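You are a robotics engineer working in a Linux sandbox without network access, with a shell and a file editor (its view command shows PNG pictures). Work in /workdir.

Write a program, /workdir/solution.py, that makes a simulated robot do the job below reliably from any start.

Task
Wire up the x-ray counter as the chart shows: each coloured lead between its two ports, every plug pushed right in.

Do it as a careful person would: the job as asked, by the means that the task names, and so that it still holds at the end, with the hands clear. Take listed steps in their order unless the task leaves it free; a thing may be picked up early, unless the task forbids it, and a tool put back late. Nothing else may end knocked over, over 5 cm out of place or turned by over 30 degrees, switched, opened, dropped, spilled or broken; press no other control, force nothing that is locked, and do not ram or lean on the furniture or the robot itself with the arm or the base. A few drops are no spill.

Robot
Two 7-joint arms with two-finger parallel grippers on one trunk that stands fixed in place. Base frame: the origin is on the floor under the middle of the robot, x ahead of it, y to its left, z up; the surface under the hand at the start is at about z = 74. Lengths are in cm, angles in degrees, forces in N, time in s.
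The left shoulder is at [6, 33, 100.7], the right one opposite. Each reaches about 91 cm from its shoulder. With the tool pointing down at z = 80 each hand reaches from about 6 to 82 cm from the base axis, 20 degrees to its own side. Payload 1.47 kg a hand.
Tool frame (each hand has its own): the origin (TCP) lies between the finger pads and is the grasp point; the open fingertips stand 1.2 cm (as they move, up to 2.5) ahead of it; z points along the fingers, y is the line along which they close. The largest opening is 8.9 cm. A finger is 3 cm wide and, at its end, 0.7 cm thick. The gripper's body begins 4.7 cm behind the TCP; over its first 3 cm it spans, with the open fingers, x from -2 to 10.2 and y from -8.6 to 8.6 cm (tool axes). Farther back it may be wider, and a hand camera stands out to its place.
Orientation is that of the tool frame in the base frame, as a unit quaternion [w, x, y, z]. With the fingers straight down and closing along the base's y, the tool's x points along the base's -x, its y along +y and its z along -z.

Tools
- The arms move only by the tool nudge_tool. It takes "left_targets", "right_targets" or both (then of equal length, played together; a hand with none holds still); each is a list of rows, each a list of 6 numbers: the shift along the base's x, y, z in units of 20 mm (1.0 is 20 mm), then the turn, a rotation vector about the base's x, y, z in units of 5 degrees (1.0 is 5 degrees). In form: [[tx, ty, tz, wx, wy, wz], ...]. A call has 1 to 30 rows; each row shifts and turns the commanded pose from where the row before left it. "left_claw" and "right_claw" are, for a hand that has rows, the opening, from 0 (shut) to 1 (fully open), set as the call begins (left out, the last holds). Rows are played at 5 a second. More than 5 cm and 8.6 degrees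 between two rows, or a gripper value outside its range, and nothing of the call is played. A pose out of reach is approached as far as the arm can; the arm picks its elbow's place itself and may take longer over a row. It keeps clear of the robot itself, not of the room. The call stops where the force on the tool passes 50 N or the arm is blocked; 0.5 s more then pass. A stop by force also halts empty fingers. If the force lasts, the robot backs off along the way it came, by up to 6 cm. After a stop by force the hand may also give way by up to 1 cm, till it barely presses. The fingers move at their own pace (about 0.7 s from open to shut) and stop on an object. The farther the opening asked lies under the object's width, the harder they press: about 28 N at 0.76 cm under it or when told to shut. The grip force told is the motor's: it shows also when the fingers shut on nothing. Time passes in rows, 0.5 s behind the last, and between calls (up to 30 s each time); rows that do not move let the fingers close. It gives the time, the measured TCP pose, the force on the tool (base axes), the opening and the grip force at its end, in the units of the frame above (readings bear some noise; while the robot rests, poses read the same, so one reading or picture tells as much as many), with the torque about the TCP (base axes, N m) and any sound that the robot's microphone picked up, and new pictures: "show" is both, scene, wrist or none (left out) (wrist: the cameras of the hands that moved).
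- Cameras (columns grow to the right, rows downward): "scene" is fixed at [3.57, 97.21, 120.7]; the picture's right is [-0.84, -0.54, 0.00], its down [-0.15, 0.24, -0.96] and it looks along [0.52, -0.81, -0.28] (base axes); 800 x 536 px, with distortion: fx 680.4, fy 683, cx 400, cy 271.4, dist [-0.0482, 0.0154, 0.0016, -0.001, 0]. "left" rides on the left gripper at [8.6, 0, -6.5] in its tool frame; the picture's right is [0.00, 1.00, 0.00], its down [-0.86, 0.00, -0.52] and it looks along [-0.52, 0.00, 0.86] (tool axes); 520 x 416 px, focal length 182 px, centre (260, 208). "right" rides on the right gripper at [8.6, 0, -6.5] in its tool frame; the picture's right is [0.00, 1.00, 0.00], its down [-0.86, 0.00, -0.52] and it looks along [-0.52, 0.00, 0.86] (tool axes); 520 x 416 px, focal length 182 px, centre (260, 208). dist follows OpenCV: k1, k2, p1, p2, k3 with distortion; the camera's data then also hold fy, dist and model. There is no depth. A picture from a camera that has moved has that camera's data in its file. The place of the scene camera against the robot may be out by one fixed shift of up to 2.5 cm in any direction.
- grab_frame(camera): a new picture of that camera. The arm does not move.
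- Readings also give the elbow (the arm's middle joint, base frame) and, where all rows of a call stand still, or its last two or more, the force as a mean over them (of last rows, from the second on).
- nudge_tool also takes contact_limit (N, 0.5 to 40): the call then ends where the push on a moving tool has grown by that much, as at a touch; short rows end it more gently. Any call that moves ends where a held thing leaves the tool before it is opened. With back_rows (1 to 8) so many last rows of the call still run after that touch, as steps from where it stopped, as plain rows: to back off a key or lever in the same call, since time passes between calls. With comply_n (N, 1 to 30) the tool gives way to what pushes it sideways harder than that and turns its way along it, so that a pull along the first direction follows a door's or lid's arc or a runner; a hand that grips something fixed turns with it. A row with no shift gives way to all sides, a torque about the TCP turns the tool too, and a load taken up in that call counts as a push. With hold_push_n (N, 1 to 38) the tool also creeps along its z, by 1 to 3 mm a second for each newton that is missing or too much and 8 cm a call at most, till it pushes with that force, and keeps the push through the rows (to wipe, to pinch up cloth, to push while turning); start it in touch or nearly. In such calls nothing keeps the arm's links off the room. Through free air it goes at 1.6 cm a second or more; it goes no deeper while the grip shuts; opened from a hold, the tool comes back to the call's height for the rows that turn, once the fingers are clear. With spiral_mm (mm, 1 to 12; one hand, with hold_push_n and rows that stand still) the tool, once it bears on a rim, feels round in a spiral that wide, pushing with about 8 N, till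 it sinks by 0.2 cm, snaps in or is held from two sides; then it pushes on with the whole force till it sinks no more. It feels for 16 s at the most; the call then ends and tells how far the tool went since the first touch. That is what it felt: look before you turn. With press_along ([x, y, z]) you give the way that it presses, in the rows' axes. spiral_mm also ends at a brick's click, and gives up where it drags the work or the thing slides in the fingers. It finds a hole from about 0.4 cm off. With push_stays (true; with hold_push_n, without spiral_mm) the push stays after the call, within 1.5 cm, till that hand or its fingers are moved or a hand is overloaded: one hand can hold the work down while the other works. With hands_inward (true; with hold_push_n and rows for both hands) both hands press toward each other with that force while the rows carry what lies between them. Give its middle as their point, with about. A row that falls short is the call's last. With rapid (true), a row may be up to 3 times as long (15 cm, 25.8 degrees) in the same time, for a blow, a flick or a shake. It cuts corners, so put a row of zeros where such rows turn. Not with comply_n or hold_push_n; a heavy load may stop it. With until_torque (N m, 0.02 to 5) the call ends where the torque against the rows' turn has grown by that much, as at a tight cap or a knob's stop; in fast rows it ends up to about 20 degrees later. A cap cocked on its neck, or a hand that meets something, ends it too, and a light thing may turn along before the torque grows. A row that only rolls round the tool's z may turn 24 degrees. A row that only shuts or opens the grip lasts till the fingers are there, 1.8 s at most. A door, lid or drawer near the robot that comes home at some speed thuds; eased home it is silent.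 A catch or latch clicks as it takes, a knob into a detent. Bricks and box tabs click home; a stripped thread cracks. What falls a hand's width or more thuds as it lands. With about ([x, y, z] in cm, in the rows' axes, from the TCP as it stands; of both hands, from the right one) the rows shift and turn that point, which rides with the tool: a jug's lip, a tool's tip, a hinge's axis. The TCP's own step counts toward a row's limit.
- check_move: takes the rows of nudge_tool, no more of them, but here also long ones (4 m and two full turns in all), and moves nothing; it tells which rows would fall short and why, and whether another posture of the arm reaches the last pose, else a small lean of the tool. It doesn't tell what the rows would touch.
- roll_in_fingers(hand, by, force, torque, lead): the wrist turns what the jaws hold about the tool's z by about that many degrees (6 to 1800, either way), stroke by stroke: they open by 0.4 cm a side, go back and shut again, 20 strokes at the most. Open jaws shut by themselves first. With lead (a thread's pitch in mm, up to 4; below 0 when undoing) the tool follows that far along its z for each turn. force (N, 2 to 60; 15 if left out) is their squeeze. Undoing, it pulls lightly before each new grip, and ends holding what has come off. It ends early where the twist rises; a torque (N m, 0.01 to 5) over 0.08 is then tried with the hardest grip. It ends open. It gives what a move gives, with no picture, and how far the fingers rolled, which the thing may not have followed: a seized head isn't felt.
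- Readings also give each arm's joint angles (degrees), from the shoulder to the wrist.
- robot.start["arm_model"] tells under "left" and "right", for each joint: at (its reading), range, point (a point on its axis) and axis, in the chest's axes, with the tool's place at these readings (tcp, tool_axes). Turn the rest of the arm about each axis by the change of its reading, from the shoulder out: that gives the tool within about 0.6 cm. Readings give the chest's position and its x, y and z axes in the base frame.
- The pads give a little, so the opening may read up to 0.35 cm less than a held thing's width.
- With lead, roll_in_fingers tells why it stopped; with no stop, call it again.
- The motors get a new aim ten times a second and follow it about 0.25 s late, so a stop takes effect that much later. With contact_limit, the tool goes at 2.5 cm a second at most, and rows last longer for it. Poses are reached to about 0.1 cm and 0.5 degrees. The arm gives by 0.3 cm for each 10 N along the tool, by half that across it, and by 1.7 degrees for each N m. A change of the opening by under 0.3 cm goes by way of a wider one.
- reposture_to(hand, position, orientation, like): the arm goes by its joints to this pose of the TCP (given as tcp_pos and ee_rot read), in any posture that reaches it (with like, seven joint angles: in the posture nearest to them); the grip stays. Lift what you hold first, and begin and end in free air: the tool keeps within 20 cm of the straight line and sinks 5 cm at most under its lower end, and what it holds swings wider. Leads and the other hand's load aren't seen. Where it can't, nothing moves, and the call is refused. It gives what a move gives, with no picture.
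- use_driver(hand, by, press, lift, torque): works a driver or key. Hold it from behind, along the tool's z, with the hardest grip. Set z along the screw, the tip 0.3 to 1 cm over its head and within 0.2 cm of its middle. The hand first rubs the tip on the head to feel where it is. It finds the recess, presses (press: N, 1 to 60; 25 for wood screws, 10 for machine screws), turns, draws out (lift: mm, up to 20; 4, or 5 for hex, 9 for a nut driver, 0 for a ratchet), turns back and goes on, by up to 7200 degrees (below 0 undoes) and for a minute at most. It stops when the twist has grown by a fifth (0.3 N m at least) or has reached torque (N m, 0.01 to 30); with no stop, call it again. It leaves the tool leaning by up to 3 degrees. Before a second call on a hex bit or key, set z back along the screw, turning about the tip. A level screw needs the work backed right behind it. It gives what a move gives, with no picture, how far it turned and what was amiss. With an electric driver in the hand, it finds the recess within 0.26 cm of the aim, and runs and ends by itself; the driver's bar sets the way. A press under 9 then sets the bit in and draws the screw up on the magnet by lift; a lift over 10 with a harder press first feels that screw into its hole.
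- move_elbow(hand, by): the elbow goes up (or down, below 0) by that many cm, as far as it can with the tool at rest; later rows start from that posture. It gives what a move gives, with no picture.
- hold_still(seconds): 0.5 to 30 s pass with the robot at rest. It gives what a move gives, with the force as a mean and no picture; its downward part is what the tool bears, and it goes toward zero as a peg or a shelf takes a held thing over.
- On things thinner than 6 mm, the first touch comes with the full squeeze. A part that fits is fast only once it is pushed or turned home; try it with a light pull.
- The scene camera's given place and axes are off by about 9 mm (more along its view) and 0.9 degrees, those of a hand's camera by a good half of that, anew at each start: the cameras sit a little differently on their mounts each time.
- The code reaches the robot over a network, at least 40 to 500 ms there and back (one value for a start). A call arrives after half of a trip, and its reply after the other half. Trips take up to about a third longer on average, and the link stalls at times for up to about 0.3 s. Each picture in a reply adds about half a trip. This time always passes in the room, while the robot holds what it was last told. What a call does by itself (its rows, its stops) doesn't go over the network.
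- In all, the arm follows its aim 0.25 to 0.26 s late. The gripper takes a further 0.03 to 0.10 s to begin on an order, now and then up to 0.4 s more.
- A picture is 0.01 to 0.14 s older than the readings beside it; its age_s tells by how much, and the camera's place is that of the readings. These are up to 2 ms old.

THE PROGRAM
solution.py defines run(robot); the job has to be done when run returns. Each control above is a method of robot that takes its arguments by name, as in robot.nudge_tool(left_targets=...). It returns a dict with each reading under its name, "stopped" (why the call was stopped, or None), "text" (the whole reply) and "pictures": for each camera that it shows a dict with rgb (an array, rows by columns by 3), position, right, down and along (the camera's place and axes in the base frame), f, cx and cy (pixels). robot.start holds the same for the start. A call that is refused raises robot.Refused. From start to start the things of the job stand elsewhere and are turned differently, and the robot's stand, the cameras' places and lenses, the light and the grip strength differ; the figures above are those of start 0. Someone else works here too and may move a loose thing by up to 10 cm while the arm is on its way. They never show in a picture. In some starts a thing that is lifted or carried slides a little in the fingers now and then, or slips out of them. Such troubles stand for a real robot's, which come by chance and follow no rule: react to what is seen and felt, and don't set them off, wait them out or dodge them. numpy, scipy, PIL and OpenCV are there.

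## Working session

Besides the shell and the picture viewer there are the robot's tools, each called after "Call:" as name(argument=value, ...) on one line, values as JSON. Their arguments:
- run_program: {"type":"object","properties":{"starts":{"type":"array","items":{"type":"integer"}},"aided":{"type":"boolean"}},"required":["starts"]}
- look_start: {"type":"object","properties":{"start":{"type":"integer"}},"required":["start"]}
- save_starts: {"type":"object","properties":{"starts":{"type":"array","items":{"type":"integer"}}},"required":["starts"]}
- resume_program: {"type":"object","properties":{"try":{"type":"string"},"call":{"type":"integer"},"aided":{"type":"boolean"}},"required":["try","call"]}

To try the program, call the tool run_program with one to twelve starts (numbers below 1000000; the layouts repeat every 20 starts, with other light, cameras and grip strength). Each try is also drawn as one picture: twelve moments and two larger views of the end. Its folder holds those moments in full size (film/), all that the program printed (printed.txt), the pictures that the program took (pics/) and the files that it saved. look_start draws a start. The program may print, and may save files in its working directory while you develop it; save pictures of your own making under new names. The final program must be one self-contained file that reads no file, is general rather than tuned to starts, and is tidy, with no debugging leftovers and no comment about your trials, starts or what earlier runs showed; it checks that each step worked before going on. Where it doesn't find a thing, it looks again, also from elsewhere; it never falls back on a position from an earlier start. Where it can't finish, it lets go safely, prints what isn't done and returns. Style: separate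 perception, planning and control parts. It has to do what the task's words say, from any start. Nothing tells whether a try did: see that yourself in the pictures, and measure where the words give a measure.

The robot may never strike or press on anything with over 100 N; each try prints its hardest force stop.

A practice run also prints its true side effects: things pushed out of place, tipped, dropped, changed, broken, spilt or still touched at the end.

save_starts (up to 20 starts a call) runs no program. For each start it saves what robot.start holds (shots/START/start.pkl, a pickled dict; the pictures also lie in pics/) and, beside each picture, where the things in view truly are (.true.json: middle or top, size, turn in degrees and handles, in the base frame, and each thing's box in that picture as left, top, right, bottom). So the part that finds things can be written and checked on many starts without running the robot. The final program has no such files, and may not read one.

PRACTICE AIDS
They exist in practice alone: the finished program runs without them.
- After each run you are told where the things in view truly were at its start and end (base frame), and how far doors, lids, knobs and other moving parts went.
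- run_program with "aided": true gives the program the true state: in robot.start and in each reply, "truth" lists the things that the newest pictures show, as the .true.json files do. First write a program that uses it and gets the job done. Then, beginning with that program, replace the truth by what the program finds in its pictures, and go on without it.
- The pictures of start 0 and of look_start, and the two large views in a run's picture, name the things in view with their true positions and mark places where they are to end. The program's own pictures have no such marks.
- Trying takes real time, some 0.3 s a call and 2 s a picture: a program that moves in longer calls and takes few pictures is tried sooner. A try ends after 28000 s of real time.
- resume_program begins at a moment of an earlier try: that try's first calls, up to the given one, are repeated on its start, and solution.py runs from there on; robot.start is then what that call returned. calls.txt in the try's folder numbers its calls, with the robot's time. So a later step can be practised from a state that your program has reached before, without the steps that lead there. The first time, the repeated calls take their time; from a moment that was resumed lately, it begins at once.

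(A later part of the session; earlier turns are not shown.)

```bash
cd /workdir && cat src/c_plugs.py; cat dev/tail.py; cat dev/build.sh
```

```text
# ----------------------------------------------------------------------------------------------
# Perception: plugs
# ----------------------------------------------------------------------------------------------

# Typical (log red/green, log blue/green) of each lead, counted from that of the board.
CHROMA = {"red": (1.1, -0.15), "green": (-0.8, -0.62), "blue": (-0.33, 0.55), "yellow": (0.25, -1.3)}
# Profiles (distance behind the shoulder, radius) of a plug's barrel, boot and cable as they show.
COLOURED_PIECES = (((0.8, 0.65), (2.67, 0.65), (2.82, 0.52)),
                   ((2.8, 0.4), (4.0, 0.28)),
                   ((4.0, 0.21), (6.5, 0.21)))
COLLAR = ((0.0, 0.62), (0.8, 0.62))
SWELL = 0.3  # pixels by which blur widens a coloured outline
CABLE_SWING = ((4.9, 0.6), (7.0, 1.2))
BARREL_MIDDLE = (COLLAR_END + BARREL_END) / 2
RING = np.stack([np.cos(np.radians(np.arange(0, 360, 15))), np.sin(np.radians(np.arange(0, 360, 15)))], 1)
NORMALS = np.stack([np.cos(np.radians(np.arange(0, 360, 10))), np.sin(np.radians(np.arange(0, 360, 10)))])


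def chroma(rgb):
    log = np.log(cv2.GaussianBlur(rgb, (0, 0), 0.6) + 6.0)
    return np.stack([log[..., 0] - log[..., 1], log[..., 2] - log[..., 1]], axis=-1)


def board_chroma(view, crate):
    x, y = np.meshgrid(np.arange(-18, -3, 0.5), np.arange(-10, 25, 0.5))
    samples = view.sample(chroma(view.rgb), crate.to_outer(np.stack([x, y, 0 * x], -1)), (np.nan,) * 2)
    return np.nanmedian(samples.reshape(-1, 2), axis=0)


def colour_strengths(tint):
    """For each lead colour: about 1 where the tint is that colour, 0 where it is grey or another."""
    ways = np.array([CHROMA[colour] for colour in COLOURS], np.float32)
    lengths = np.linalg.norm(ways, axis=1)
    along = tint @ (ways / lengths[:, None]).T
    nearest = along.argmax(axis=-1)
    return {colour: np.where(nearest == k, along[..., k] / lengths[k], 0.0).astype(np.float32)
            for k, colour in enumerate(COLOURS)}


class ColourView(View):
    """A view that also knows which pixels show a lead and which show the hand's own fingers."""

    def __init__(self, eye, reply):
        super().__init__(eye, reply)
        self.strength = colour_strengths(chroma(self.rgb) - eye.neutral)
        self.hand = np.zeros(self.grey.shape, np.uint8)
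        for part in finger_parts(self.opening) + body_parts()[:1]:
            pixels = np.clip(self.project(self.tool.to_outer(part)), -2000, 2000)
            if (pixels > -2000).all():
                cv2.fillConvexPoly(self.hand, cv2.convexHull(np.round(pixels).astype(np.int32)), 1)

    def leads(self, colours=COLOURS):
        return np.any([self.strength[colour] > 0.55 for colour in colours], axis=0)


def piece_distance(view, camera, plug, pixels, profile):
    """Signed pixel distance from the outline of a convex piece; `profile` lists (setback, radius)."""
    points = np.vstack([np.c_[np.full(len(RING), -setback), radius * RING] for setback, radius in profile])
    outline = view.project(plug.to_outer(points), camera)
    way = outline[-len(RING):].mean(axis=0) - outline[:len(RING)].mean(axis=0)
    normals = turn("z", bearing(way))[:2, :2] @ NORMALS
    return (pixels @ normals - (outline @ normals).max(axis=0)).max(axis=1)


class Silhouette:
    """The coloured pixels round a plug in one view, to be compared with those of a plug's pose."""

    def __init__(self, view, colour, plug, whole=False):
        self.view, self.camera = view, view.camera()
        middle = plug.to_outer([-BARREL_MIDDLE, 0, 0])
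        centre = view.project(middle)
        self.scale = view.f / max(self.camera.to_local(middle)[2], 3.0)
        reach = int(2.5 * self.scale)
        offsets = np.stack(np.meshgrid(*[np.arange(-reach, reach + 1, 1 + reach // 45)] * 2), -1).reshape(-1, 2)
        pixels = np.round(centre).astype(int) + offsets[np.linalg.norm(offsets, axis=1) <= reach]
        pixels = pixels[view.in_picture(pixels)]
        others = ndimage.binary_dilation(view.leads([c for c in COLOURS if c != colour]))
        pixels = pixels[~(others | (view.hand > 0))[pixels[:, 1], pixels[:, 0]]]
        if not whole and len(pixels):
            cable = piece_distance(view, self.camera, plug, pixels, CABLE_SWING)
            pixels = pixels[(cable > 0) & (self.distance(plug, pixels) < 0.45 * self.scale)]
        self.pixels = pixels.astype(float)
        strength = view.strength[colour][pixels[:, 1], pixels[:, 0]]
        full = np.median(strength[strength > 0.5]) if (strength > 0.5).any() else 1.0
        self.seen = np.clip((strength / full - 0.15) / 0.5, 0, 1)

    def distance(self, plug, pixels):
        def piece(profile):
            return piece_distance(self.view, self.camera, plug, pixels, profile)

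        distance = np.min([piece(profile) for profile in COLOURED_PIECES], axis=0)
        if plug.to_local(self.camera.p)[0] > -COLLAR_END:
            distance = np.maximum(distance, -piece(COLLAR))
        return distance

    def misses(self, plug, swell=SWELL):
        if not len(self.pixels):
            return np.zeros(0)
        return 0.5 - 0.5 * np.tanh(self.distance(plug, self.pixels) - swell) - self.seen

    def agreement(self, plug):
        """Overlap over union of the seen and the expected outline; 0 if too little is in view."""
        expected = self.misses(plug) + self.seen
        if expected.sum() < 1.2 * self.scale ** 2:
            return 0.0
        return float(np.minimum(expected, self.seen).sum() / np.maximum(expected, self.seen).sum())


def plug_at(middle, yaw, pitch=0.0):
    axes = attitude(yaw, pitch)
    return Pose(np.asarray(middle, float) + BARREL_MIDDLE * axes[:, 0], axes)


def barrel_middle(plug):
    return plug.to_outer([-BARREL_MIDDLE, 0.0, 0.0])


def fit_outline(views, colour, build, first, sigmas, rounds=2):
    """Fits the values from which `build` makes a plug's pose, each held near `first` by its sigma.

    Returns the pose and its agreement with each view.
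    """
    first, sigmas = np.r_[first, SWELL], np.r_[sigmas, 0.3]
    values = first
    for _ in range(rounds):
        shapes = [Silhouette(view, colour, build(values)) for view in views]

        def cost(v):
            return np.concatenate([*(shape.misses(build(v), v[-1]) for shape in shapes),
                                   0.5 * (v - first) / sigmas])

        values = least_squares(cost, values, loss="soft_l1", f_scale=0.5, x_scale=np.minimum(sigmas, 5),
                               max_nfev=15, ftol=1e-4).x
    return build(values), [shape.agreement(build(values)) for shape in shapes]


def fit_plug(views, colour, guess, flat):
    """A plug's pose from its outline: lying flat at the guess's height, or freely in space."""
    middle = barrel_middle(guess)
    if flat:
        return fit_outline(views, colour, lambda v: plug_at([v[0], v[1], middle[2]], v[2]),
                           [*middle[:2], guess.yaw], [2.0, 2.0, 30.0])
    return fit_outline(views, colour, lambda v: plug_at(v[:3], v[3], v[4]),
                       [*middle, guess.yaw, guess.pitch], [2.0, 2.0, 1.0, 30.0, 10.0])


def find_loose_plugs(view, rig, colour, seated):
    """Poses of the plugs of this colour that lie in view, the clearest first.

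    `seated` lists the ports in which this colour is plugged.
    """
    mask = (view.strength[colour] > 0.55) & (view.hand == 0)
    for port in seated:
        rim = rig.port(port).to_outer(corners((0.0, -3.2), (-0.9, 0.9), (-0.9, 0.9)))
        hull = cv2.convexHull(np.round(np.clip(view.project(rim), -2000, 2000)).astype(np.int32))
        mask &= cv2.fillConvexPoly(np.zeros_like(view.hand), hull, 1) == 0
    mask |= small_gaps(mask)
    rows, columns = np.indices(mask.shape)
    places, depth = view.on_level(np.stack([columns, rows], axis=-1), rig.board_z + PLUG_RADIUS)
    local = rig.crate.to_local(places)
    in_reach = (local[..., 0] > -30) & (local[..., 0] < 8) & (local[..., 1] > -42) & (local[..., 1] < 66)
    radius = ndimage.distance_transform_edt(mask) * depth / view.f
    labels, count = ndimage.label((radius > 0.42) & in_reach & (depth < 60))
    found = []
    for label in range(1, count + 1):
        blob = (labels == label) & (radius > 0.85 * radius[labels == label].max())
        if not 0.5 < radius[blob].max() < 1.5:
            continue
        pixel = [columns[blob].mean(), rows[blob].mean()]
        middle = view.on_level(pixel, rig.floor_z(places[blob].mean(axis=0)) + PLUG_RADIUS)[0]
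        shape = Silhouette(view, colour, plug_at(middle, 0.0), whole=True)
        yaws = np.arange(0.0, 360.0, 15.0)
        yaw = yaws[np.argmax([shape.agreement(plug_at(middle, yaw)) for yaw in yaws])]
        fits = [fit_plug([view], colour, plug_at(middle, yaw + flip), flat=True)[0] for flip in (0, 180)]
        plug = max(fits, key=shape.agreement)
        if shape.agreement(plug) > 0.5 and not rig.covers(barrel_middle(plug)) and all(
                np.linalg.norm(barrel_middle(plug) - barrel_middle(other)) > 1.0 for other, _ in found):
            found.append((plug, shape.agreement(plug)))
    return [plug for plug, _ in sorted(found, key=lambda item: -item[1])]


def small_gaps(mask):
    """The pinholes that highlights leave in a mask."""
    labels, _ = ndimage.label(~mask)
    return (np.bincount(labels.ravel()) < 25)[labels] & ~mask


def fit_loose_plug(views, colour, guess, floor):
    """A loose plug's pose from several views, the first from above; None if they do not agree.

    The plug may lie flat, or be raised and tilted by a cable.
    """
    sight = views[0].camera().p - barrel_middle(guess)
    guesses = [guess.shifted(sight * height / sight[2]) for height in np.arange(0.0, 5.0, 0.7)]
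    start = max(guesses, key=lambda pose: Silhouette(views[1], colour, pose).agreement(pose))
    plug, agreements = fit_plug(views, colour, start, flat=False)
    x, y, z = barrel_middle(plug)
    if abs(plug.pitch) < 2.0 and z < floor + PLUG_RADIUS + 0.12:
        plug, agreements = fit_plug(views, colour, plug_at([x, y, floor + PLUG_RADIUS], plug.yaw), flat=True)
    return plug if sorted(agreements)[-2] > 0.65 and agreements[-1] > 0.5 else None


def sits_as_gripped(view, colour, grip):
    """Whether the plug in the fingers shows where the grip says it is."""
    def build(v):
        return view.tool @ Grip(*v[:3]).plug_in_tool.shifted([0.0, v[3], 0.0])

    values = [grip.setback, grip.height, grip.tilt, 0.0]
    plug, (agreement,) = fit_outline([view], colour, build, values, [0.3, 0.15, 5.0, 0.1], rounds=3)
    seen = Grip.between(view.tool, plug)
    moved = view.project(barrel_middle(plug))[1] - view.project(barrel_middle(build(values)))[1]
    return (agreement > 0.7 and abs(moved) < 2.2 and abs(seen.tilt - grip.tilt) < 9.0
            and abs(seen.setback - grip.setback) < 0.45)


def shows_port(view, socket):
    """Whether a plug in this socket would show well enough to be measured."""
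    ends = socket.to_outer(corners((0.0, -BOOT_END), (-1.0, 1.0), (0.0,)))
    pixels = np.round(view.project(ends)).astype(int)
    sight = view.camera().p - socket.p
    return (view.in_picture(pixels, 4).all() and not view.hand[pixels[:, 1], pixels[:, 0]].any()
            and np.linalg.norm(sight) < 36.0 and unit(sight)[2] > 0.7)


def plug_gap(view, colour, socket):
    """How far the plug in this socket is from being right in; None if there is none."""
    def build(v):
        return socket @ Pose(np.array([-v[0], v[1], 0.0]), attitude(0.0, v[2]))

    guesses = [[gap, 0.0, 0.0] for gap in np.arange(0.0, PIN_LENGTH[colour], 0.6)]
    first = max(guesses, key=lambda v: Silhouette(view, colour, build(v)).agreement(build(v)))
    plug, (agreement,) = fit_outline([view], colour, build, first, [1.0, 0.3, 2.0])
    gap = -socket.to_local(plug.p)[0]
    return gap if agreement > 0.6 and gap < PIN_LENGTH[colour] + 0.2 else None


def lead_cover(view, plug, xs, ys, z, colours=COLOURS):
    """Square centimetres of lead that show on a level patch, given in the plug's level frame."""
    step = 0.1
    x, y = np.meshgrid(np.arange(*xs, step), np.arange(*ys, step))
    points = level_pose(*plug.p[:2], z, plug.yaw).to_outer(np.stack([x, y, 0 * x], axis=-1))
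    return float(view.sample(view.leads(colours), points).sum() * step ** 2)


def find_cable(view, rig, colour):
    """Level poses, about a centimetre apart, along the parts of a lead that show as a plain cable."""
    x, y = np.meshgrid(np.arange(-26.0, -2.0, 0.12), np.arange(-36.0, 62.0, 0.12))
    grid = rig.crate.to_outer(np.stack([x, y, np.full_like(x, CABLE_RADIUS)], axis=-1))
    near_camera = np.linalg.norm((grid - view.camera().p)[..., :2], axis=-1) < 24.0
    points = grid[near_camera & (view.sample(view.leads([colour]) & (view.hand == 0), grid) > 0.5)]
    spots = []
    for point in points[np.unique(np.round(points), axis=0, return_index=True)[1]]:
        near = points[np.linalg.norm(points - point, axis=1) < 1.5]
        middle = near.mean(axis=0)
        spreads, ways = np.linalg.eigh((near - middle)[:, :2].T @ (near - middle)[:, :2] / len(near))
        if spreads[1] > 0.7 ** 2 and spreads[0] < 0.24 ** 2:
            spots.append(level_pose(*middle[:2], rig.floor_z(middle) + CABLE_RADIUS, bearing(ways[:, 1])))
    return spots


import pickle as _pk, time as _time
np.set_printoptions(precision=2, suppress=True, linewidth=200)
_S = {'n': 0, 'job': None}
def _note(*a):
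    with open('log.txt', 'a') as f: print(*a, file=f)
def _loc(arm, pose):
    l = arm.rig.crate.inverse() @ pose
    return f"({l.p[0]:.2f},{l.p[1]:.2f},{l.p[2]:.2f}) y{l.yaw:.0f} p{l.pitch:.1f}"
def _save(name, reply, arm=None):
    d = dict(reply); d['pictures'] = {c: {**p, 'rgb': cv2.imencode('.png', np.asarray(p['rgb']))[1]} for c, p in reply.get('pictures', {}).items()}
    if arm is not None and arm.rig is not None:
        d['dbg'] = dict(hand=arm.hand, error=arm.eye.error, neutral=arm.eye.neutral, mount=(arm.eye.mount.p, arm.eye.mount.R),
                        rig={k: (u.p, u.R) for k, u in arm.rig.units.items()}, seated=dict(_S['job'].progress.gaps),
                        load=arm.load and (arm.load.colour, arm.load.grip.setback, arm.load.grip.height, arm.load.grip.tilt))
    _pk.dump(d, open(name + '.pkl', 'wb'))
_play = Arm.play
def _play2(self, rows, opening=None, look=False, **o):
    r = _play(self, rows, opening, look, **o); l = self.reply; h = self.hand; _S['n'] += 1
    ex = [x[:230].replace('the force on the tool changed by as much as was asked', 'TOUCH') for x in l['text'].split('\n') if not x.startswith(('left_', 'right_', 'clock', 'chest', 'left joints', 'right joints', 'stops so far', 'hardest press'))]
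    ex = [x[:x.index('TOUCH') + 5] if 'TOUCH' in x else x for x in ex]
    tag = ''
    if l.get('pictures'): tag = f"PIC {_S['n']:03d}"; _save(f"v{_S['n']:03d}", l, self)
    a = wrist_angles(h, self.pose); p = self.rig.crate.to_local(self.pose.p) if self.rig else self.pose.p
    _note(f"  {_S['n']:3d} t{l['clock']:6.1f} {h[0]} n{len(rows):2d} p{p} a{np.round(a,1)} F{np.round(self.force,1)} w{self.opening:.2f} g{l[h+'_gripper_force']:.0f} ey{l[h+'_elbow'][1]:.0f} q{[round(x) for x in l[h+'_joint angles']]}", {k: v for k, v in o.items() if k != 'press_along'} or '', tag, ex or '')
    if l.get('pictures') and 'truth' in l and self.load:
        T = [t for t in l['truth'] if t['name'] == self.load.colour + ' plug']
        if T:
            P = self.pose @ self.load.grip.plug_in_tool; c = P.to_outer([PIN_LENGTH[self.load.colour] / 2 - 2, 0, 0])
            t = min(T, key=lambda t: np.linalg.norm(t['centre'] - c))
            _note('        truth-believed', t['centre'] - c, 'tilt', t['tilt'], 'believed pitch', round(P.pitch, 1))
    return r
Arm.play = _play2
def _trace(owner, name, show, before=None):
    f = getattr(owner, name) if not isinstance(owner, dict) else owner[name]
    def g(*a, **k):
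        if before: _note('=====', name, before(*a, **k))
        try: r = f(*a, **k)
        except Hitch as e:
            _note('!!', name, 'HITCH', e); raise
        m = show and show(r, *a, **k)
        if m: _note('#', name, m)
        return r
    if isinstance(owner, dict): owner[name] = g
    else: setattr(owner, name, g)
_G = globals()
def _arm(v): return _S['job'].arms[v.eye.hand]
def _truth(arm, colour, pose):
    T = [t for t in arm.reply.get('truth', []) if t['name'] == colour + ' plug']
    if not T: return ''
    c = pose.to_outer([PIN_LENGTH[colour] / 2 - 2, 0, 0]); t = min(T, key=lambda t: np.linalg.norm(t['centre'] - c))
    return f" T{t['centre'] - c} tilt {t['tilt']}"
_fo = fit_outline
def fit_outline(*a, **k):
    _S['fit'] = _fo(*a, **k); return _S['fit']
def _held(r, v, c, grip):
    G = Grip.between(v.tool, _S['fit'][0]); px = v.project(barrel_middle(_S['fit'][0]))[1] - v.project(barrel_middle(v.tool @ grip.plug_in_tool))[1]
    return f"{r} d {G.setback-grip.setback:.2f} {G.height-grip.height:.2f} {G.tilt-grip.tilt:.1f} px {px:.1f} agree {_S['fit'][1][0]:.2f}"
_trace(_G, 'calibrate', lambda r, eye, *a: f"{eye.hand} {eye.error} miss {r[1]:.2f} {r[0].crate.p} {r[0].crate.yaw:.2f} n {len(a[1][-1][1])}")
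_trace(_G, 'find_loose_plugs', lambda r, v, rig, c, *a: r and c + ' ' + '; '.join(f"{_loc(_arm(v), p)}" for p in r))
_trace(_G, 'fit_plug', lambda r, vs, c, g, flat: len(vs) > 1 and f"{c} flat={flat} {_loc(_arm(vs[0]), r[0])} {np.array(r[1])}" + _truth(_arm(vs[0]), c, r[0]))
_trace(_G, 'plan_grasp', lambda r, *a, **k: f"open {r.opening} sb {r.grip.setback:.2f} h {r.grip.height:.2f} tilt {r.grip.tilt:.1f} bite {r.grip.bite:.2f} roll {wrist_angles('left', r.tool)[2]:.0f} cost {r.cost:.2f}" if r else 'none')
_trace(_G, 'sits_as_gripped', _held)
_trace(_G, 'port_shift', lambda r, v, rig, port, *a: f"{port} {r}")
_trace(_G, 'read_chart', lambda r, *a: f"{r}")
_trace(_G, 'find_unit', lambda r, v, ports, guess: f"{len(ports)} " + (f"{guess.to_local(r[0].p)} {r[0].yaw - guess.yaw:.1f}" if r else 'none'))
_trace(_G, 'plan_resting_place', lambda r, room, *a: _loc(room, r))
_trace(_G, 'plan_haul', lambda r, room, v, c, spots, end: f"{c} n{len(spots)} end {room.rig.crate.to_local(end)} " + (f"{_loc(room, r[0])} -> {_loc(room, r[1])}" if r else 'none'))
_trace(_G, 'plan_swing', lambda r, L, c, q, path: r != [] and f"{L.hand} {np.round(q)} -> {r and np.round(r[-1])} n{r and len(r)}")
_trace(Job, 'haul', None, lambda job, c, end: c)
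_trace(Job, 'put_down', None, lambda job, arm, y: f"{y:.1f}")
_trace(Arm, 'suit_posture', None)
_trace(_G, 'plug_gap', lambda r, v, c, s: (r is not None or _S['fit'][1][0] > 0.4) and f"{c} y{_arm(v).rig.y_of(s):.0f} gap {r if r is None else round(r, 2)} agree {_S['fit'][1][0]:.2f}" + _truth(_arm(v), c, s))
_trace(Job, 'connect', None, lambda job, e: f"{e.colour} {e.port} {e.hand} y{e.plug_y:.1f}")
_trace(Job, 'drag', None, lambda job, e, s: f"{e.colour} {e.hand} {s:.1f}")
_trace(Job, 'press_home', None, lambda job, port: port)
for _n in ('search', 'recover', 'withdraw'): _trace(Job, _n, None, lambda job: '')
_init = Job.__init__
def _init2(self, robot):
    _init(self, robot); _S['job'] = self
Job.__init__ = _init2
_run = run
def run(robot):
    t0 = _time.time()
    _run(robot)
    print('sim', max(a.reply['clock'] for a in _S['job'].arms.values()), 'real', round(_time.time() - t0), 'grip', _S.get('grip'))
_trace(Job, 'pick_up', lambda r, job, arm, *a: _S.update(grip=arm.reply[arm.hand + '_gripper_force']))
#!/bin/sh
cd /workdir; cat src/a_geometry.py src/b_sockets.py src/c_plugs.py src/c2_chart.py src/d_plan.py src/e_control.py "$@" > solution.py; python -m py_compile solution.py
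```

```bash
cd /workdir && ls; ls tries 2>/dev/null | tail -15; cat tmp/lib.py; cat tmp/ctx.py; cat tmp/t_show.py; cat tmp/t_show2.py
```

```text
__pycache__
dev
pics
runs
shots
solution.py
src
src_009
start0
tmp
import pickle,sys,json,time,glob,os
for _n in ['a_geometry','b_sockets','c_plugs','c2_chart','d_plan','e_control']:
    if os.path.exists(f'/workdir/src/{_n}.py'): exec(compile(open(f'/workdir/src/{_n}.py').read(),f'/workdir/src/{_n}.py','exec'))
np.set_printoptions(precision=2,suppress=True,linewidth=200)
def load(p): return pickle.load(open(p,'rb'))
def draw_plug(im,view,plug,z=1,col=(255,255,255)):
    for f,r in [((COLLAR_END,.7),(BARREL_END,.7)),((BARREL_END,.4),(BOOT_END,.28))]:
        pts=np.vstack([np.c_[np.full(len(RING),-s),rad*RING] for s,rad in (f,r)])
        px=np.clip((view.project(plug.to_outer(pts))+.5)*z-.5,-3000,3000)
        cv2.polylines(im,[cv2.convexHull(np.round(px*16).astype(np.int32))],True,col,1,cv2.LINE_AA,4)
def bgr(view,z=1): return cv2.resize(view.rgb[:,:,::-1].astype(np.uint8),None,fx=z,fy=z,interpolation=cv2.INTER_CUBIC)
def sheet(ims,cols,name='tmp/a.png'):
    ims=list(ims)
    while len(ims)%cols: ims.append(ims[0]*0)
    cv2.imwrite(name,np.vstack([np.hstack(ims[i:i+cols]) for i in range(0,len(ims),cols)]))
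def calib007(s,h):
    d=load(f'shots/{s}/start.pkl'); eye=Eye(d,h); g=find_board([View(Eye(d,h),d) for h in HANDS])
    V=[View(eye,load(f'runs/007_start{s}/{h}{i}.pkl')) for i in range(4)]
    m=match_ports(V[0],'crate',g,4); m2=match_ports(V[0],'detector',m[0]@level_pose(0,30,0,0),4)
    rig=Rig({'crate':m[0],'detector':m2[0]}); S=[(V[0],{**m[1],**m2[1]})]
    for v in V[1:]:
        S.append((v,track_ports(v,rig,PORTS,1.2))); rig,e=calibrate(eye,rig,S)
    eye.neutral=board_chroma(V[0],rig.crate)
    return eye,rig
def loadv(p):
    d=load(p)
    for c in d['pictures']: d['pictures'][c]['rgb']=cv2.imdecode(d['pictures'][c]['rgb'],1)
    if 'dbg' not in d: return d,None,None,None
    g=d['dbg']; eye=Eye(d,g['hand']); eye.mount=Pose(*g['mount']); eye.error=g['error']; eye.neutral=g['neutral']
    rig=Rig({k:Pose(*v) for k,v in g['rig'].items()})
    return d,ColourView(eye,d),rig,g
import sys,re
def clean(l): return re.sub(r' q\[[^]]*\]','',l.rstrip())[:int(__import__('os').environ.get('W',190))]
pat=sys.argv[1]; before=int(sys.argv[2])
for run in sys.argv[3:]:
    L=[l for l in open(f'/workdir/runs/{run}/log.txt') if not re.match(r'# (plug_gap|find_|calibrate|read_chart|plan_swing)',l)]
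    last=-9
    for i,l in enumerate(L):
        if l.startswith('!!') and re.search(pat,l):
            if i-last>2:
                head=[x for x in L[:i] if x.startswith('=====')][-1]
                print('-----',run,head.strip())
                for x in L[max(0,i-before):i+1]: print(clean(x))
            last=i
exec(open('/workdir/tmp/lib.py').read())
run=sys.argv[1]; ims=[]
z=float(os.environ.get('Z',1.5))
for n in sys.argv[2:]:
    d,v,rig,g=loadv(f'runs/{run}/v{int(n):03d}.pkl')
    if v is None:
        c=list(d['pictures'])[0]; im=cv2.resize(d['pictures'][c]['rgb'][:,:,::-1].copy(),None,fx=z,fy=z)
    else: im=bgr(v,z)
    im=np.ascontiguousarray(im); cv2.putText(im,n,(5,20),0,0.7,(255,255,255),2); ims.append(im)
sheet(ims,int(os.environ.get('C',2)))
exec(open('/workdir/tmp/lib.py').read())
ims=[]
z=float(os.environ.get('Z',1.0))
for a in sys.argv[1:]:
    run,n=a.split(':')
    d=load(f'runs/{run}/v{int(n):03d}.pkl'); c=list(d['pictures'])[0]
    im=d['pictures'][c]['rgb']
    if im.ndim<3: im=cv2.imdecode(im,1)
    im=cv2.resize(im[:,:,::-1].copy(),None,fx=z,fy=z,interpolation=cv2.INTER_CUBIC)
    im=np.ascontiguousarray(im[:int(float(os.environ.get('H',1))*im.shape[0])]); cv2.putText(im,a,(5,20),0,0.6,(255,255,255),2); ims.append(im)
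sheet(ims,int(os.environ.get('C',3)))
```

```bash
cd /workdir && cat tmp/fake.py
```

```text
exec(open('/workdir/tmp/lib.py').read())
W={"red": ["DETECTOR HV", "HV SUPPLY OUT"], "green": ["DETECTOR SIGNAL", "AMPLIFIER IN"], "blue": ["ANALYSER IN", "AMPLIFIER OUT"], "yellow": ["ANALYSER OUT", "COUNTER IN"]}
class Refused(Exception): pass
class Fake:
    Refused=Refused
    def __init__(s,n,seed=0,chaos=0.0):
        s.start=load(f'shots/{n}/start.pkl'); s.rng=np.random.default_rng(seed); s.chaos=chaos
        T=json.load(open(glob.glob(f'shots/{n}/pics/*scene.true.json')[0])); T=T if isinstance(T,list) else T['things']
        c=[t for t in T if t['name']=='module crate'][0]; yaw=wrap(c['yaw']+90) if 'yaw' in c else 0
        crate=level_pose(*c['centre'][:2],74.8,yaw)@level_pose(-7,0,0,0)
        s.rig=Rig({'crate':crate,'detector':crate@level_pose(0,30,0,0)})
        s.plugs={}
        for col,x,a,b in (('blue',-6.05,-16.7,22.7),('red',-9.8,-5.8,37.8),('yellow',-13.45,-13.7,25.8),('green',-17.2,-22.2,40.3)):
            s.plugs[col,0]=crate@level_pose(x,a,.7,-90); s.plugs[col,1]=crate@level_pose(x,b,.7,90)
        s.seated={}; s.held={h:None for h in HANDS}
        s.L={h:Linkage(s.start,h) for h in HANDS}; s.q={h:np.array(s.start[h+'_joint angles']) for h in HANDS}
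        s.pose={h:s.L[h].chain(s.q[h])[0] for h in HANDS}; s.w={h:8.87 for h in HANDS}; s.t=0; s.swings=0; s.log=[]; s.ext={h:[] for h in HANDS}; s.near=99
    def reply(s,text='',stopped=None):
        r={'text':text,'stopped':stopped,'clock':s.t,'pictures':{}}
        for h in HANDS:
            x,y,z,w=Rotation.from_matrix(s.pose[h].R).as_quat()
            r.update({h+'_tcp_pos':s.pose[h].p.tolist(),h+'_ee_rot':[w,x,y,z],h+'_gripper_width':s.w[h],h+'_ft_force':[0,0,0],h+'_joint angles':s.q[h].tolist()})
        return r
    def record(s,h):
        _,P,_=s.L[h].chain(s.q[h]); s.ext[h].append(np.r_[s.q[h],SIDE[h]*P[3,1],P[3,2],np.linalg.norm(P[5]-P[0]),s.L[h].strain(s.q[h],s.rig.crate),s.t])
        o=other_hand(h); Q=s.L[o].chain(s.q[o])[1]
        def seg(P,T): return np.vstack([np.linspace(P[3],P[5],6),np.linspace(P[5],T.p,5),T.to_outer([[10,0,-8]])])
        s.near=min(s.near,np.linalg.norm(seg(P,s.pose[h])[:,None]-seg(Q,s.pose[o]),axis=-1).min())
    def reposture_to(s,hand,position,orientation,like):
        s.q[hand]=s.L[hand].solve(np.array(like),s.pose[hand]); s.t+=1.3; s.swings+=1; s.record(hand); s.log.append(f'{s.t:.0f} swing {hand} {np.round(like)}'); return s.reply()
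    def nudge_tool(s,show='none',**k):
        h='left' if 'left_targets' in k else 'right'; rows=k[h+'_targets']; text=''
        assert 1<=len(rows)<=30
        if h+'_claw' in k:
            w=k[h+'_claw']*8.87
            if w<1.3 and not s.held[h]:
                for key,p in s.plugs.items():
                    if key not in s.seated and np.linalg.norm(s.pose[h].to_local(p.p)[1])<.6 and np.linalg.norm(s.pose[h].p-p.p)<4.5:
                        s.held[h]=(key,s.pose[h].inverse()@p,p)
            if w>1.6 and s.held[h]:
                key,_,orig=s.held[h]; s.held[h]=None; p=s.plugs[key]; oth=(key[0],1-key[1])
                port=[x for x in PORTS if np.linalg.norm(s.rig.port(x).p-p.p)<1.0]
                if not port: s.plugs[key]=p=level_pose(*p.p[:2],75.5,p.yaw)
                if port:
                    s.seated[key]=port[0]
                    if oth not in s.seated and s.chaos:
                        l=s.rig.crate.inverse()@s.plugs[oth]; r=s.rng.normal(size=3)*s.chaos
                        s.plugs[oth]=s.rig.crate@level_pose(np.clip(l.p[0]+3*r[0],-24,-3),l.p[1]+3*r[1],.7,l.yaw+20*r[2])
                elif oth not in s.seated: s.plugs[oth]=s.plugs[oth].shifted(s.rig.crate.R[:,1]*((p.p-orig.p)@s.rig.crate.R[:,1]))
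            s.w[h]=1.4 if s.held[h] else w
        for r in rows:
            assert np.linalg.norm(r[:3])*2<=5 and np.linalg.norm(r[3:])*5<=8.6,r
            s.pose[h]=Pose(s.pose[h].p+2*np.array(r[:3]),Rotation.from_rotvec(5*np.array(r[3:]),degrees=True).as_matrix()@s.pose[h].R)
            if np.abs(r).max()>0: s.q[h]=s.L[h].solve(s.q[h],s.pose[h]); s.record(h)
            s.t+=.2
        s.t+=.9
        if s.held[h]: s.plugs[s.held[h][0]]=s.pose[h]@s.held[h][1]
        if 'hold_push_n' in k: text='heard: snap'
        return s.reply(text)
class View:
    def __init__(s,eye,reply): s.eye=eye; s.tool=tool_pose(reply,eye.hand); s.rgb=None
    def camera(s): return s.tool@s.eye.mount
    def sees(s,p):
        l=s.camera().to_local(p); return l[2]>1 and abs(l[0]/l[2])<1.35 and abs(l[1]/l[2])<1.08
ColourView=View
F=None
find_board=lambda v:F.rig.crate
find_unit=lambda v,ports,g:(F.rig.units[PORTS[ports[0]][0]],dict.fromkeys(ports))
track_ports=lambda *a,**k:dict.fromkeys(PORTS)
calibrate=lambda eye,rig,s:(rig,0.0)
board_chroma=lambda *a:0
read_chart=lambda rgb:W
find_loose_plugs=lambda v,rig,c,seated:[p.shifted(0) for k,p in F.plugs.items() if k[0]==c and k not in F.seated and v.sees(p.p)]
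fit_loose_plug=lambda vs,c,flat,floor:flat
sits_as_gripped=lambda *a:True
port_shift=lambda *a:np.zeros(3)
shows_port=lambda v,s:v.sees(s.p)
plug_gap=lambda v,c,s:0.0 if any(np.linalg.norm(F.rig.port(p).p-s.p)<.5 for p in F.seated.values()) else None
lead_cover=lambda *a,**k:0.0
find_cable=lambda v,rig,c:[level_pose(*p.to_outer([-k,0,0])[:2],75.0,p.yaw) for key,p in F.plugs.items() if key[0]==c and key not in F.seated for k in range(5,14)]
def _tr(name):
    f=getattr(Job,name)
    def g(job,*a):
        def sh(x):
            if isinstance(x,Errand): return f'{x.colour} {x.port} {x.hand} ({x.plug_x:.1f},{x.plug_y:.1f},{x.plug.yaw:.0f})'
            return '' if isinstance(x,Arm) else str(x)
        F.log.append(f'{F.t:.0f} {name} '+' '.join(map(sh,a))); return f(job,*a)
    setattr(Job,name,g)
for _n in ('connect','drag','haul','search','recover','put_down','press_home','look_over'): _tr(_n)
_pg=plan_grasp
def plan_grasp(*a):
    r=_pg(*a); F.log.append('     grasp '+(f'o{r.opening} tilt {r.grip.tilt:.0f} bite {r.grip.bite:.2f} a{np.round(wrist_angles(a[0].hand,r.tool))}' if r else 'none')); return r
if __name__=='__main__':
    chaos=float(os.environ.get('CHAOS',0))
    for n in map(int,sys.argv[1:]):
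        F=Fake(n%20,n,chaos); t=time.time(); print('==',n,F.rig.crate.p,round(F.rig.crate.yaw,1)); run(F)
        print(f'  sim {F.t:.0f} cpu {time.time()-t:.0f} swings {F.swings} near {F.near:.0f}')
        for h in HANDS:
            E=np.array(F.ext[h]); E=E[E[:,-1]>12]; print('  ',h[0],'min',np.round(E.min(0)[:-1]).astype(int),'max',np.round(E.max(0)[:-1]).astype(int),'at',round(E[E[:,-2].argmax(),-1]))
        if os.environ.get('V'): print('\n'.join(F.log))
```

```bash
cd /workdir && for r in runs/011_*; do echo "== $r $(tail -1 $r/printed.txt | cut -c1-80)"; grep -h -E '^(=====|!!)' $r/log.txt | grep -v -E 'recover|withdraw' | uniq | awk '{ if ($1=="=====") printf "%s ", $2" "$3" "$4" "$5" |"; else {printf "\n    !! "; for(i=4;i<=NF;i++) printf "%s ",$i; printf "\n"} }' | uniq | cut -c1-420 | awk '!s[$0]++' | head -24; echo; done 2>&1 | head -170
```

```text
== runs/011_start20 sim 632.1 real 1153 grip 28.3
search    | drag red left 17.0 | put_down 54.8   | drag green left 12.0 | put_down 52.3   | drag blue left 8.0 | put_down 30.8   | connect green AMPLIFIER IN | connect blue AMPLIFIER OUT | connect yellow COUNTER IN | connect yellow ANALYSER OUT | 
    !! the fingers did not shut on the yellow plug alone 

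connect yellow ANALYSER OUT | put_down 20.2   | connect yellow ANALYSER OUT | connect blue ANALYSER IN | connect red HV SUPPLY | press_home HV SUPPLY OUT | connect red DETECTOR HV | connect green DETECTOR SIGNAL | 

== runs/011_start21 sim 614.4 real 1204 grip 27.6
search    | drag red left 17.0 | put_down 54.8   | drag green left 12.0 | put_down 52.3   | drag blue left 8.0 | put_down 30.8   | connect green AMPLIFIER IN | connect blue AMPLIFIER OUT | connect yellow COUNTER IN | connect yellow ANALYSER OUT | put_down 20.2   | connect yellow ANALYSER OUT | connect blue ANALYSER IN | connect red HV SUPPLY | connect red DETECTOR HV | press_home DETECTOR HV  | connect green DETECTOR

== runs/011_start22 sim 1053.0 real 1953 grip 28.1
search    | drag red left 17.0 | put_down 54.9   | drag green left 12.0 | put_down 52.3   | drag blue left 8.0 | put_down 30.8   | connect green AMPLIFIER IN | connect blue AMPLIFIER OUT | connect yellow COUNTER IN | connect yellow ANALYSER OUT | put_down 20.6   | connect yellow ANALYSER OUT | 
    !! the fingers did not shut on the yellow plug alone 

connect yellow ANALYSER OUT | put_down 20.4   | haul yellow   | connect yellow ANALYSER OUT | 
    !! the yellow plug has slid in the fingers 
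put_down 22.0   | connect red DETECTOR HV | put_down 32.3   | connect red DETECTOR HV | connect green DETECTOR SIGNAL | connect blue ANALYSER IN | connect red HV SUPPLY | 
    !! the red plug has slid in the fingers 
put_down 10.2   | connect red HV SUPPLY | 
    !! the fingers did not shut on the red plug alone 
connect red HV SUPPLY | 
put_down 9.4   | 
    !! the right hand was stopped in row 26 (right hand): the held thing left the tool 
search    | haul red   | 
    !! the fingers did not shut on the red cable alone 
connect red HV SUPPLY | put_down 7.8   | connect yellow ANALYSER OUT | connect red HV SUPPLY | 

== runs/011_start24 sim 615.5 real 1112 grip 28.1
search    | drag red left 17.0 | put_down 54.6   | drag green left 11.0 | put_down 51.3   | drag blue left 8.0 | put_down 30.7   | connect green AMPLIFIER IN | connect blue AMPLIFIER OUT | connect yellow COUNTER IN | connect yellow ANALYSER OUT | put_down 20.1   | connect yellow ANALYSER OUT | connect blue ANALYSER IN | connect red HV SUPPLY | connect red DETECTOR HV | connect green DETECTOR SIGNAL | 

== runs/011_start25 sim 1685.3 real 2502 grip 27.9
search    | drag red left 17.0 | put_down 54.9   | drag green left 12.0 | put_down 52.2   | drag blue left 8.0 | put_down 30.7   | connect green AMPLIFIER IN | connect blue AMPLIFIER OUT | 
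    !! the blue plug has slid in the fingers 
put_down -8.7   | connect blue AMPLIFIER OUT | connect yellow COUNTER IN | connect yellow ANALYSER OUT | 
    !! the fingers did not shut on the yellow plug alone 

connect yellow ANALYSER OUT | 
    !! the yellow plug has slid in the fingers 
put_down 19.9   | connect yellow ANALYSER OUT | connect blue ANALYSER IN | put_down 24.2   | connect blue ANALYSER IN | connect red HV SUPPLY | press_home HV SUPPLY OUT | connect red DETECTOR HV | 
    !! there is no room to grasp the red plug 
haul red   | connect red DETECTOR HV | put_down 49.6   | haul red   | 
    !! the fingers did not shut on the red cable alone 
connect red DETECTOR HV | 
    !! the fingers did not shut on the red plug alone 
connect green DETECTOR SIGNAL | 
    !! the fingers did not shut on the green plug alone 
haul green   | 
    !! the fingers did not shut on the green cable alone 
haul red   | 

== runs/011_start26 sim 967.4 real 1477 grip 22.6
search    | drag red left 17.0 | put_down 54.9   | drag green left 12.0 | put_down 52.3   | drag blue left 8.0 | put_down 30.8   | connect green AMPLIFIER IN | 
    !! the fingers did not shut on the green plug alone 

connect green AMPLIFIER IN | 
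haul green   | 
    !! the fingers did not shut on the green cable alone 
connect blue AMPLIFIER OUT | connect yellow COUNTER IN | connect yellow ANALYSER OUT | connect blue ANALYSER IN | connect red HV SUPPLY | connect red DETECTOR HV | connect green DETECTOR SIGNAL | connect green AMPLIFIER IN | 

== runs/011_start27 sim 1216.3 real 2108 grip 21.5
search    | drag red left 17.0 | put_down 54.8   | drag green left 12.0 | put_down 52.3   | drag blue left 8.0 | put_down 30.7   | connect green AMPLIFIER IN | connect blue AMPLIFIER OUT | 
    !! the blue plug has slid in the fingers 
put_down -8.4   | connect blue AMPLIFIER OUT | connect yellow COUNTER IN | connect yellow ANALYSER OUT | put_down 20.3   | connect yellow ANALYSER OUT | 
    !! the left hand was stopped in row 6 (left hand): the force on the tool passed its limit at 50 N (the readings are from after the stop) 
press_home AMPLIFIER OUT  | press_home COUNTER IN  | connect blue ANALYSER IN | connect red HV SUPPLY | put_down 11.3   | connect red HV SUPPLY | put_down 11.4   | connect red HV SUPPLY | put_down 11.3   | haul red   | connect red HV SUPPLY | 
    !! the red plug has slid in the fingers 
put_down 11.1   | connect green DETECTOR SIGNAL | put_down 49.6   | connect green DETECTOR SIGNAL | 
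    !! the left hand was stopped in row 3 (left hand): the held thing left the tool 

connect green DETECTOR SIGNAL | put_down 49.7   | haul green   | 
    !! the fingers did not shut on the green cable alone 
connect green DETECTOR SIGNAL | 
    !! the fingers did not shut on the green plug alone 
connect red DETECTOR HV | connect green DETECTOR SIGNAL | put_down 50.0   | connect green DETECTOR SIGNAL | connect red HV SUPPLY | put_down 6.9   | 
    !! the right hand was stopped in row 5 (right hand): the held thing left the tool 
connect red HV SUPPLY | put_down 7.8   | haul red   | 
    !! the fingers did not shut on the red cable alone 
connect red HV SUPPLY | 

== runs/011_start29 sim 723.5 real 1255 grip 28.2
search    | drag red left 17.0 | put_down 54.8   | drag green left 12.0 | put_down 52.3   | drag blue left 8.0 | put_down 30.7   | connect green AMPLIFIER IN | connect blue AMPLIFIER OUT | connect yellow COUNTER IN | connect yellow ANALYSER OUT | put_down 20.2   | connect yellow ANALYSER OUT | connect blue ANALYSER IN | connect red HV SUPPLY | put_down 11.2   | connect red HV SUPPLY | connect red DETECTOR HV | connec

== runs/011_start31 sim 1064.3 real 1740 grip 28.0
search    | drag red left 17.0 | put_down 54.7   | drag green left 12.0 | put_down 52.3   | drag blue left 8.0 | put_down 30.8   | connect green AMPLIFIER IN | connect blue AMPLIFIER OUT | put_down -8.5   | 
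    !! the right hand was stopped in row 5 (right hand): the held thing left the tool 

connect blue AMPLIFIER OUT | put_down -9.9   | connect blue AMPLIFIER OUT | connect yellow COUNTER IN | connect yellow ANALYSER OUT | put_down 20.6   | connect yellow ANALYSER OUT | put_down 20.7   | connect yellow ANALYSER OUT | connect blue ANALYSER IN | connect red HV SUPPLY | connect red DETECTOR HV | 
    !! the fingers did not shut on the red plug alone 
connect red DETECTOR HV | 
    !! there is no room to grasp the red plug 
haul red   | connect red DETECTOR HV | put_down 49.4   | connect green DETECTOR SIGNAL | connect red DETECTOR HV | put_down 49.5   | connect red DETECTOR HV | put_down 49.3   | haul red   | 
    !! the fingers did not shut on the red cable alone 
connect red DETECTOR HV | put_down 49.2   | connect red DETECTOR HV | put_down 49.1   | connect red DETECTOR HV | put_down 49.1   | haul red   | 

== runs/011_start33 sim 1346.4 real 2370 grip 27.5
search    | drag red left 17.0 | put_down 54.8   | drag green left 12.0 | put_down 52.2   | drag blue left 8.0 | put_down 30.7   | connect green AMPLIFIER IN | connect blue AMPLIFIER OUT | 
    !! the blue plug has slid in the fingers 
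put_down -8.6   | connect blue AMPLIFIER OUT | connect yellow COUNTER IN | connect yellow ANALYSER OUT | 
    !! the yellow plug has slid in the fingers 
put_down 20.2   | connect yellow ANALYSER OUT | put_down 20.7   | connect yellow ANALYSER OUT | connect blue ANALYSER IN | connect red HV SUPPLY | press_home AMPLIFIER IN  | press_home AMPLIFIER OUT  | press_home COUNTER IN  | press_home ANALYSER OUT  | press_home ANALYSER IN  | press_home HV SUPPLY OUT | connect red DETECTOR HV | connect green DETECTOR SIGNAL | 
    !! the green plug has slid in the fingers 
put_down 27.9   | connect green DETECTOR SIGNAL | 

== runs/011_start36 sim 699.4 real 1223 grip 27.7
search    | drag red left 17.0 | put_down 54.9   | drag green left 12.0 | put_down 52.3   | drag blue left 8.0 | put_down 30.7   | connect green AMPLIFIER IN | connect blue AMPLIFIER OUT | 
    !! the blue plug has slid in the fingers 
put_down -8.6   | connect blue AMPLIFIER OUT | connect yellow COUNTER IN | connect yellow ANALYSER OUT | put_down 20.6   | connect yellow ANALYSER OUT | connect blue ANALYSER IN | connect red HV SUPPLY | connect red DETECTOR HV | 
    !! the fingers did not shut on the red plug alone 

connect red DETECTOR HV | connect green DETECTOR SIGNAL | 

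== runs/011_start38 sim 617.0 real 1087 grip 28.4
search    | drag red left 17.0 | put_down 54.7   | drag green left 12.0 | put_down 52.3   | drag blue left 8.0 | put_down 30.8   | connect green AMPLIFIER IN | connect blue AMPLIFIER OUT | connect yellow COUNTER IN | connect yellow ANALYSER OUT | connect blue ANALYSER IN | connect red HV SUPPLY | connect red DETECTOR HV | put_down 54.7   | 
    !! the left hand was stopped in row 5 (left hand): the held thing left the tool 

connect red DETECTOR HV | connect green DETECTOR SIGNAL | 
```

```bash
cd /workdir && grep -E '^=====|PIC' runs/011_start21/log.txt | sed -E 's/ q\[[^]]*\]//' | awk '{ if ($1=="=====") print; else if ($0 ~ /a\[ *[-0-9. ]+ -10\. /||$0 ~ /a\[ *[-0-9. ]+ -9\.9/||$0 ~ /a\[ *[-0-9. ]+ -10\.[0-9]/) print substr($0,1,90) }'; ls runs/011_start21 | head -20
```

```text
===== search 
   14 t  52.3 r n10 p[-4.96 -2.03 20.92] a[  0.2 -10.1   0. ] F[0.  0.2 0.2] w2.47 g0 ey-2
===== drag red left 17.0
===== put_down 54.8
   28 t  93.2 l n15 p[-4.76 34.74 21.32] a[ 13.7 -10.1  -0.2] F[-0.3 -0.3  0.1] w1.97 g0 e
===== drag green left 12.0
===== put_down 52.3
   41 t 130.3 l n16 p[-4.53 21.18 21.17] a[ 0.5 -9.9  0. ] F[-0.  -0.2  0. ] w1.99 g0 ey31
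===== drag blue left 8.0
===== put_down 30.8
   54 t 170.4 l n16 p[-4.87 11.19 20.99] a[  0.5 -10.1   0. ] F[0.2 0.1 0.3] w1.98 g0 ey27
===== connect green AMPLIFIER IN right y-9.6
   72 t 219.3 r n10 p[-4.7  -0.55 21.13] a[ 0.5 -9.9 -0.1] F[0.1 0.1 0.4] w2.51 g0 ey-29  
===== connect blue AMPLIFIER OUT right y-8.2
   90 t 266.1 r n10 p[-4.51 -2.56 21.12] a[  1. -10.  -0.] F[ 0.2 -0.3  0.2] w2.46 g0 ey-3
===== connect yellow COUNTER IN right y-13.8
  107 t 309.9 r n10 p[-4.64 -4.99 21.04] a[ 0.6 -9.9 -0.1] F[0.  0.1 0.1] w2.46 g0 ey-31  
===== connect yellow ANALYSER OUT left y20.2
===== put_down 20.2
===== connect yellow ANALYSER OUT left y20.0
  140 t 392.4 l n10 p[-4.45  9.81 21.39] a[  0.6 -10.2  -0.2] F[ 0.1  0.3 -0.1] w2.48 g0 e
===== connect blue ANALYSER IN left y24.6
===== connect red HV SUPPLY OUT right y11.3
  176 t 485.6 r n13 p[-4.8   7.04 21.23] a[  0.2 -10.   -0.1] F[0.4 0.3 0.1] w2.47 g0 ey-3
===== connect red DETECTOR HV left y55.0
  194 t 530.3 l n 7 p[-4.76 22.46 21.21] a[  0.1 -10.    0.2] F[-0.2 -0.1  0.5] w2.51 g0 e
===== press_home DETECTOR HV
  204 t 551.3 l n 7 p[-4.44 22.39 21.18] a[  0.6 -10.2   0.1] F[-0.3  0.1  0.6] w2.48 g0 e
===== connect green DETECTOR SIGNAL left y50.3
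  222 t 604.7 l n 4 p[-4.63 22.11 21.15] a[  0.2 -10.2  -0.1] F[ 0.1 -0.1  0.1] w2.47 g0 e
  224 t 611.0 r n10 p[-4.68 -2.12 21.37] a[  0.3 -10.1   0.3] F[0.1 0.3 0. ] w2.47 g0 ey-3
===== withdraw 
calls.txt
film
film.png
log.txt
pics
printed.txt
solution.py
v002.pkl
v003.pkl
v004.pkl
v005.pkl
v007.pkl
v008.pkl
v009.pkl
v010.pkl
v011.pkl
v012.pkl
v014.pkl
v016.pkl
v017.pkl
```

```bash
cd /workdir && Z=1.15 C=3 python tmp/t_show.py 011_start21 14 54 72 90 107 140 176 194 222
```

```text
(no output)
```

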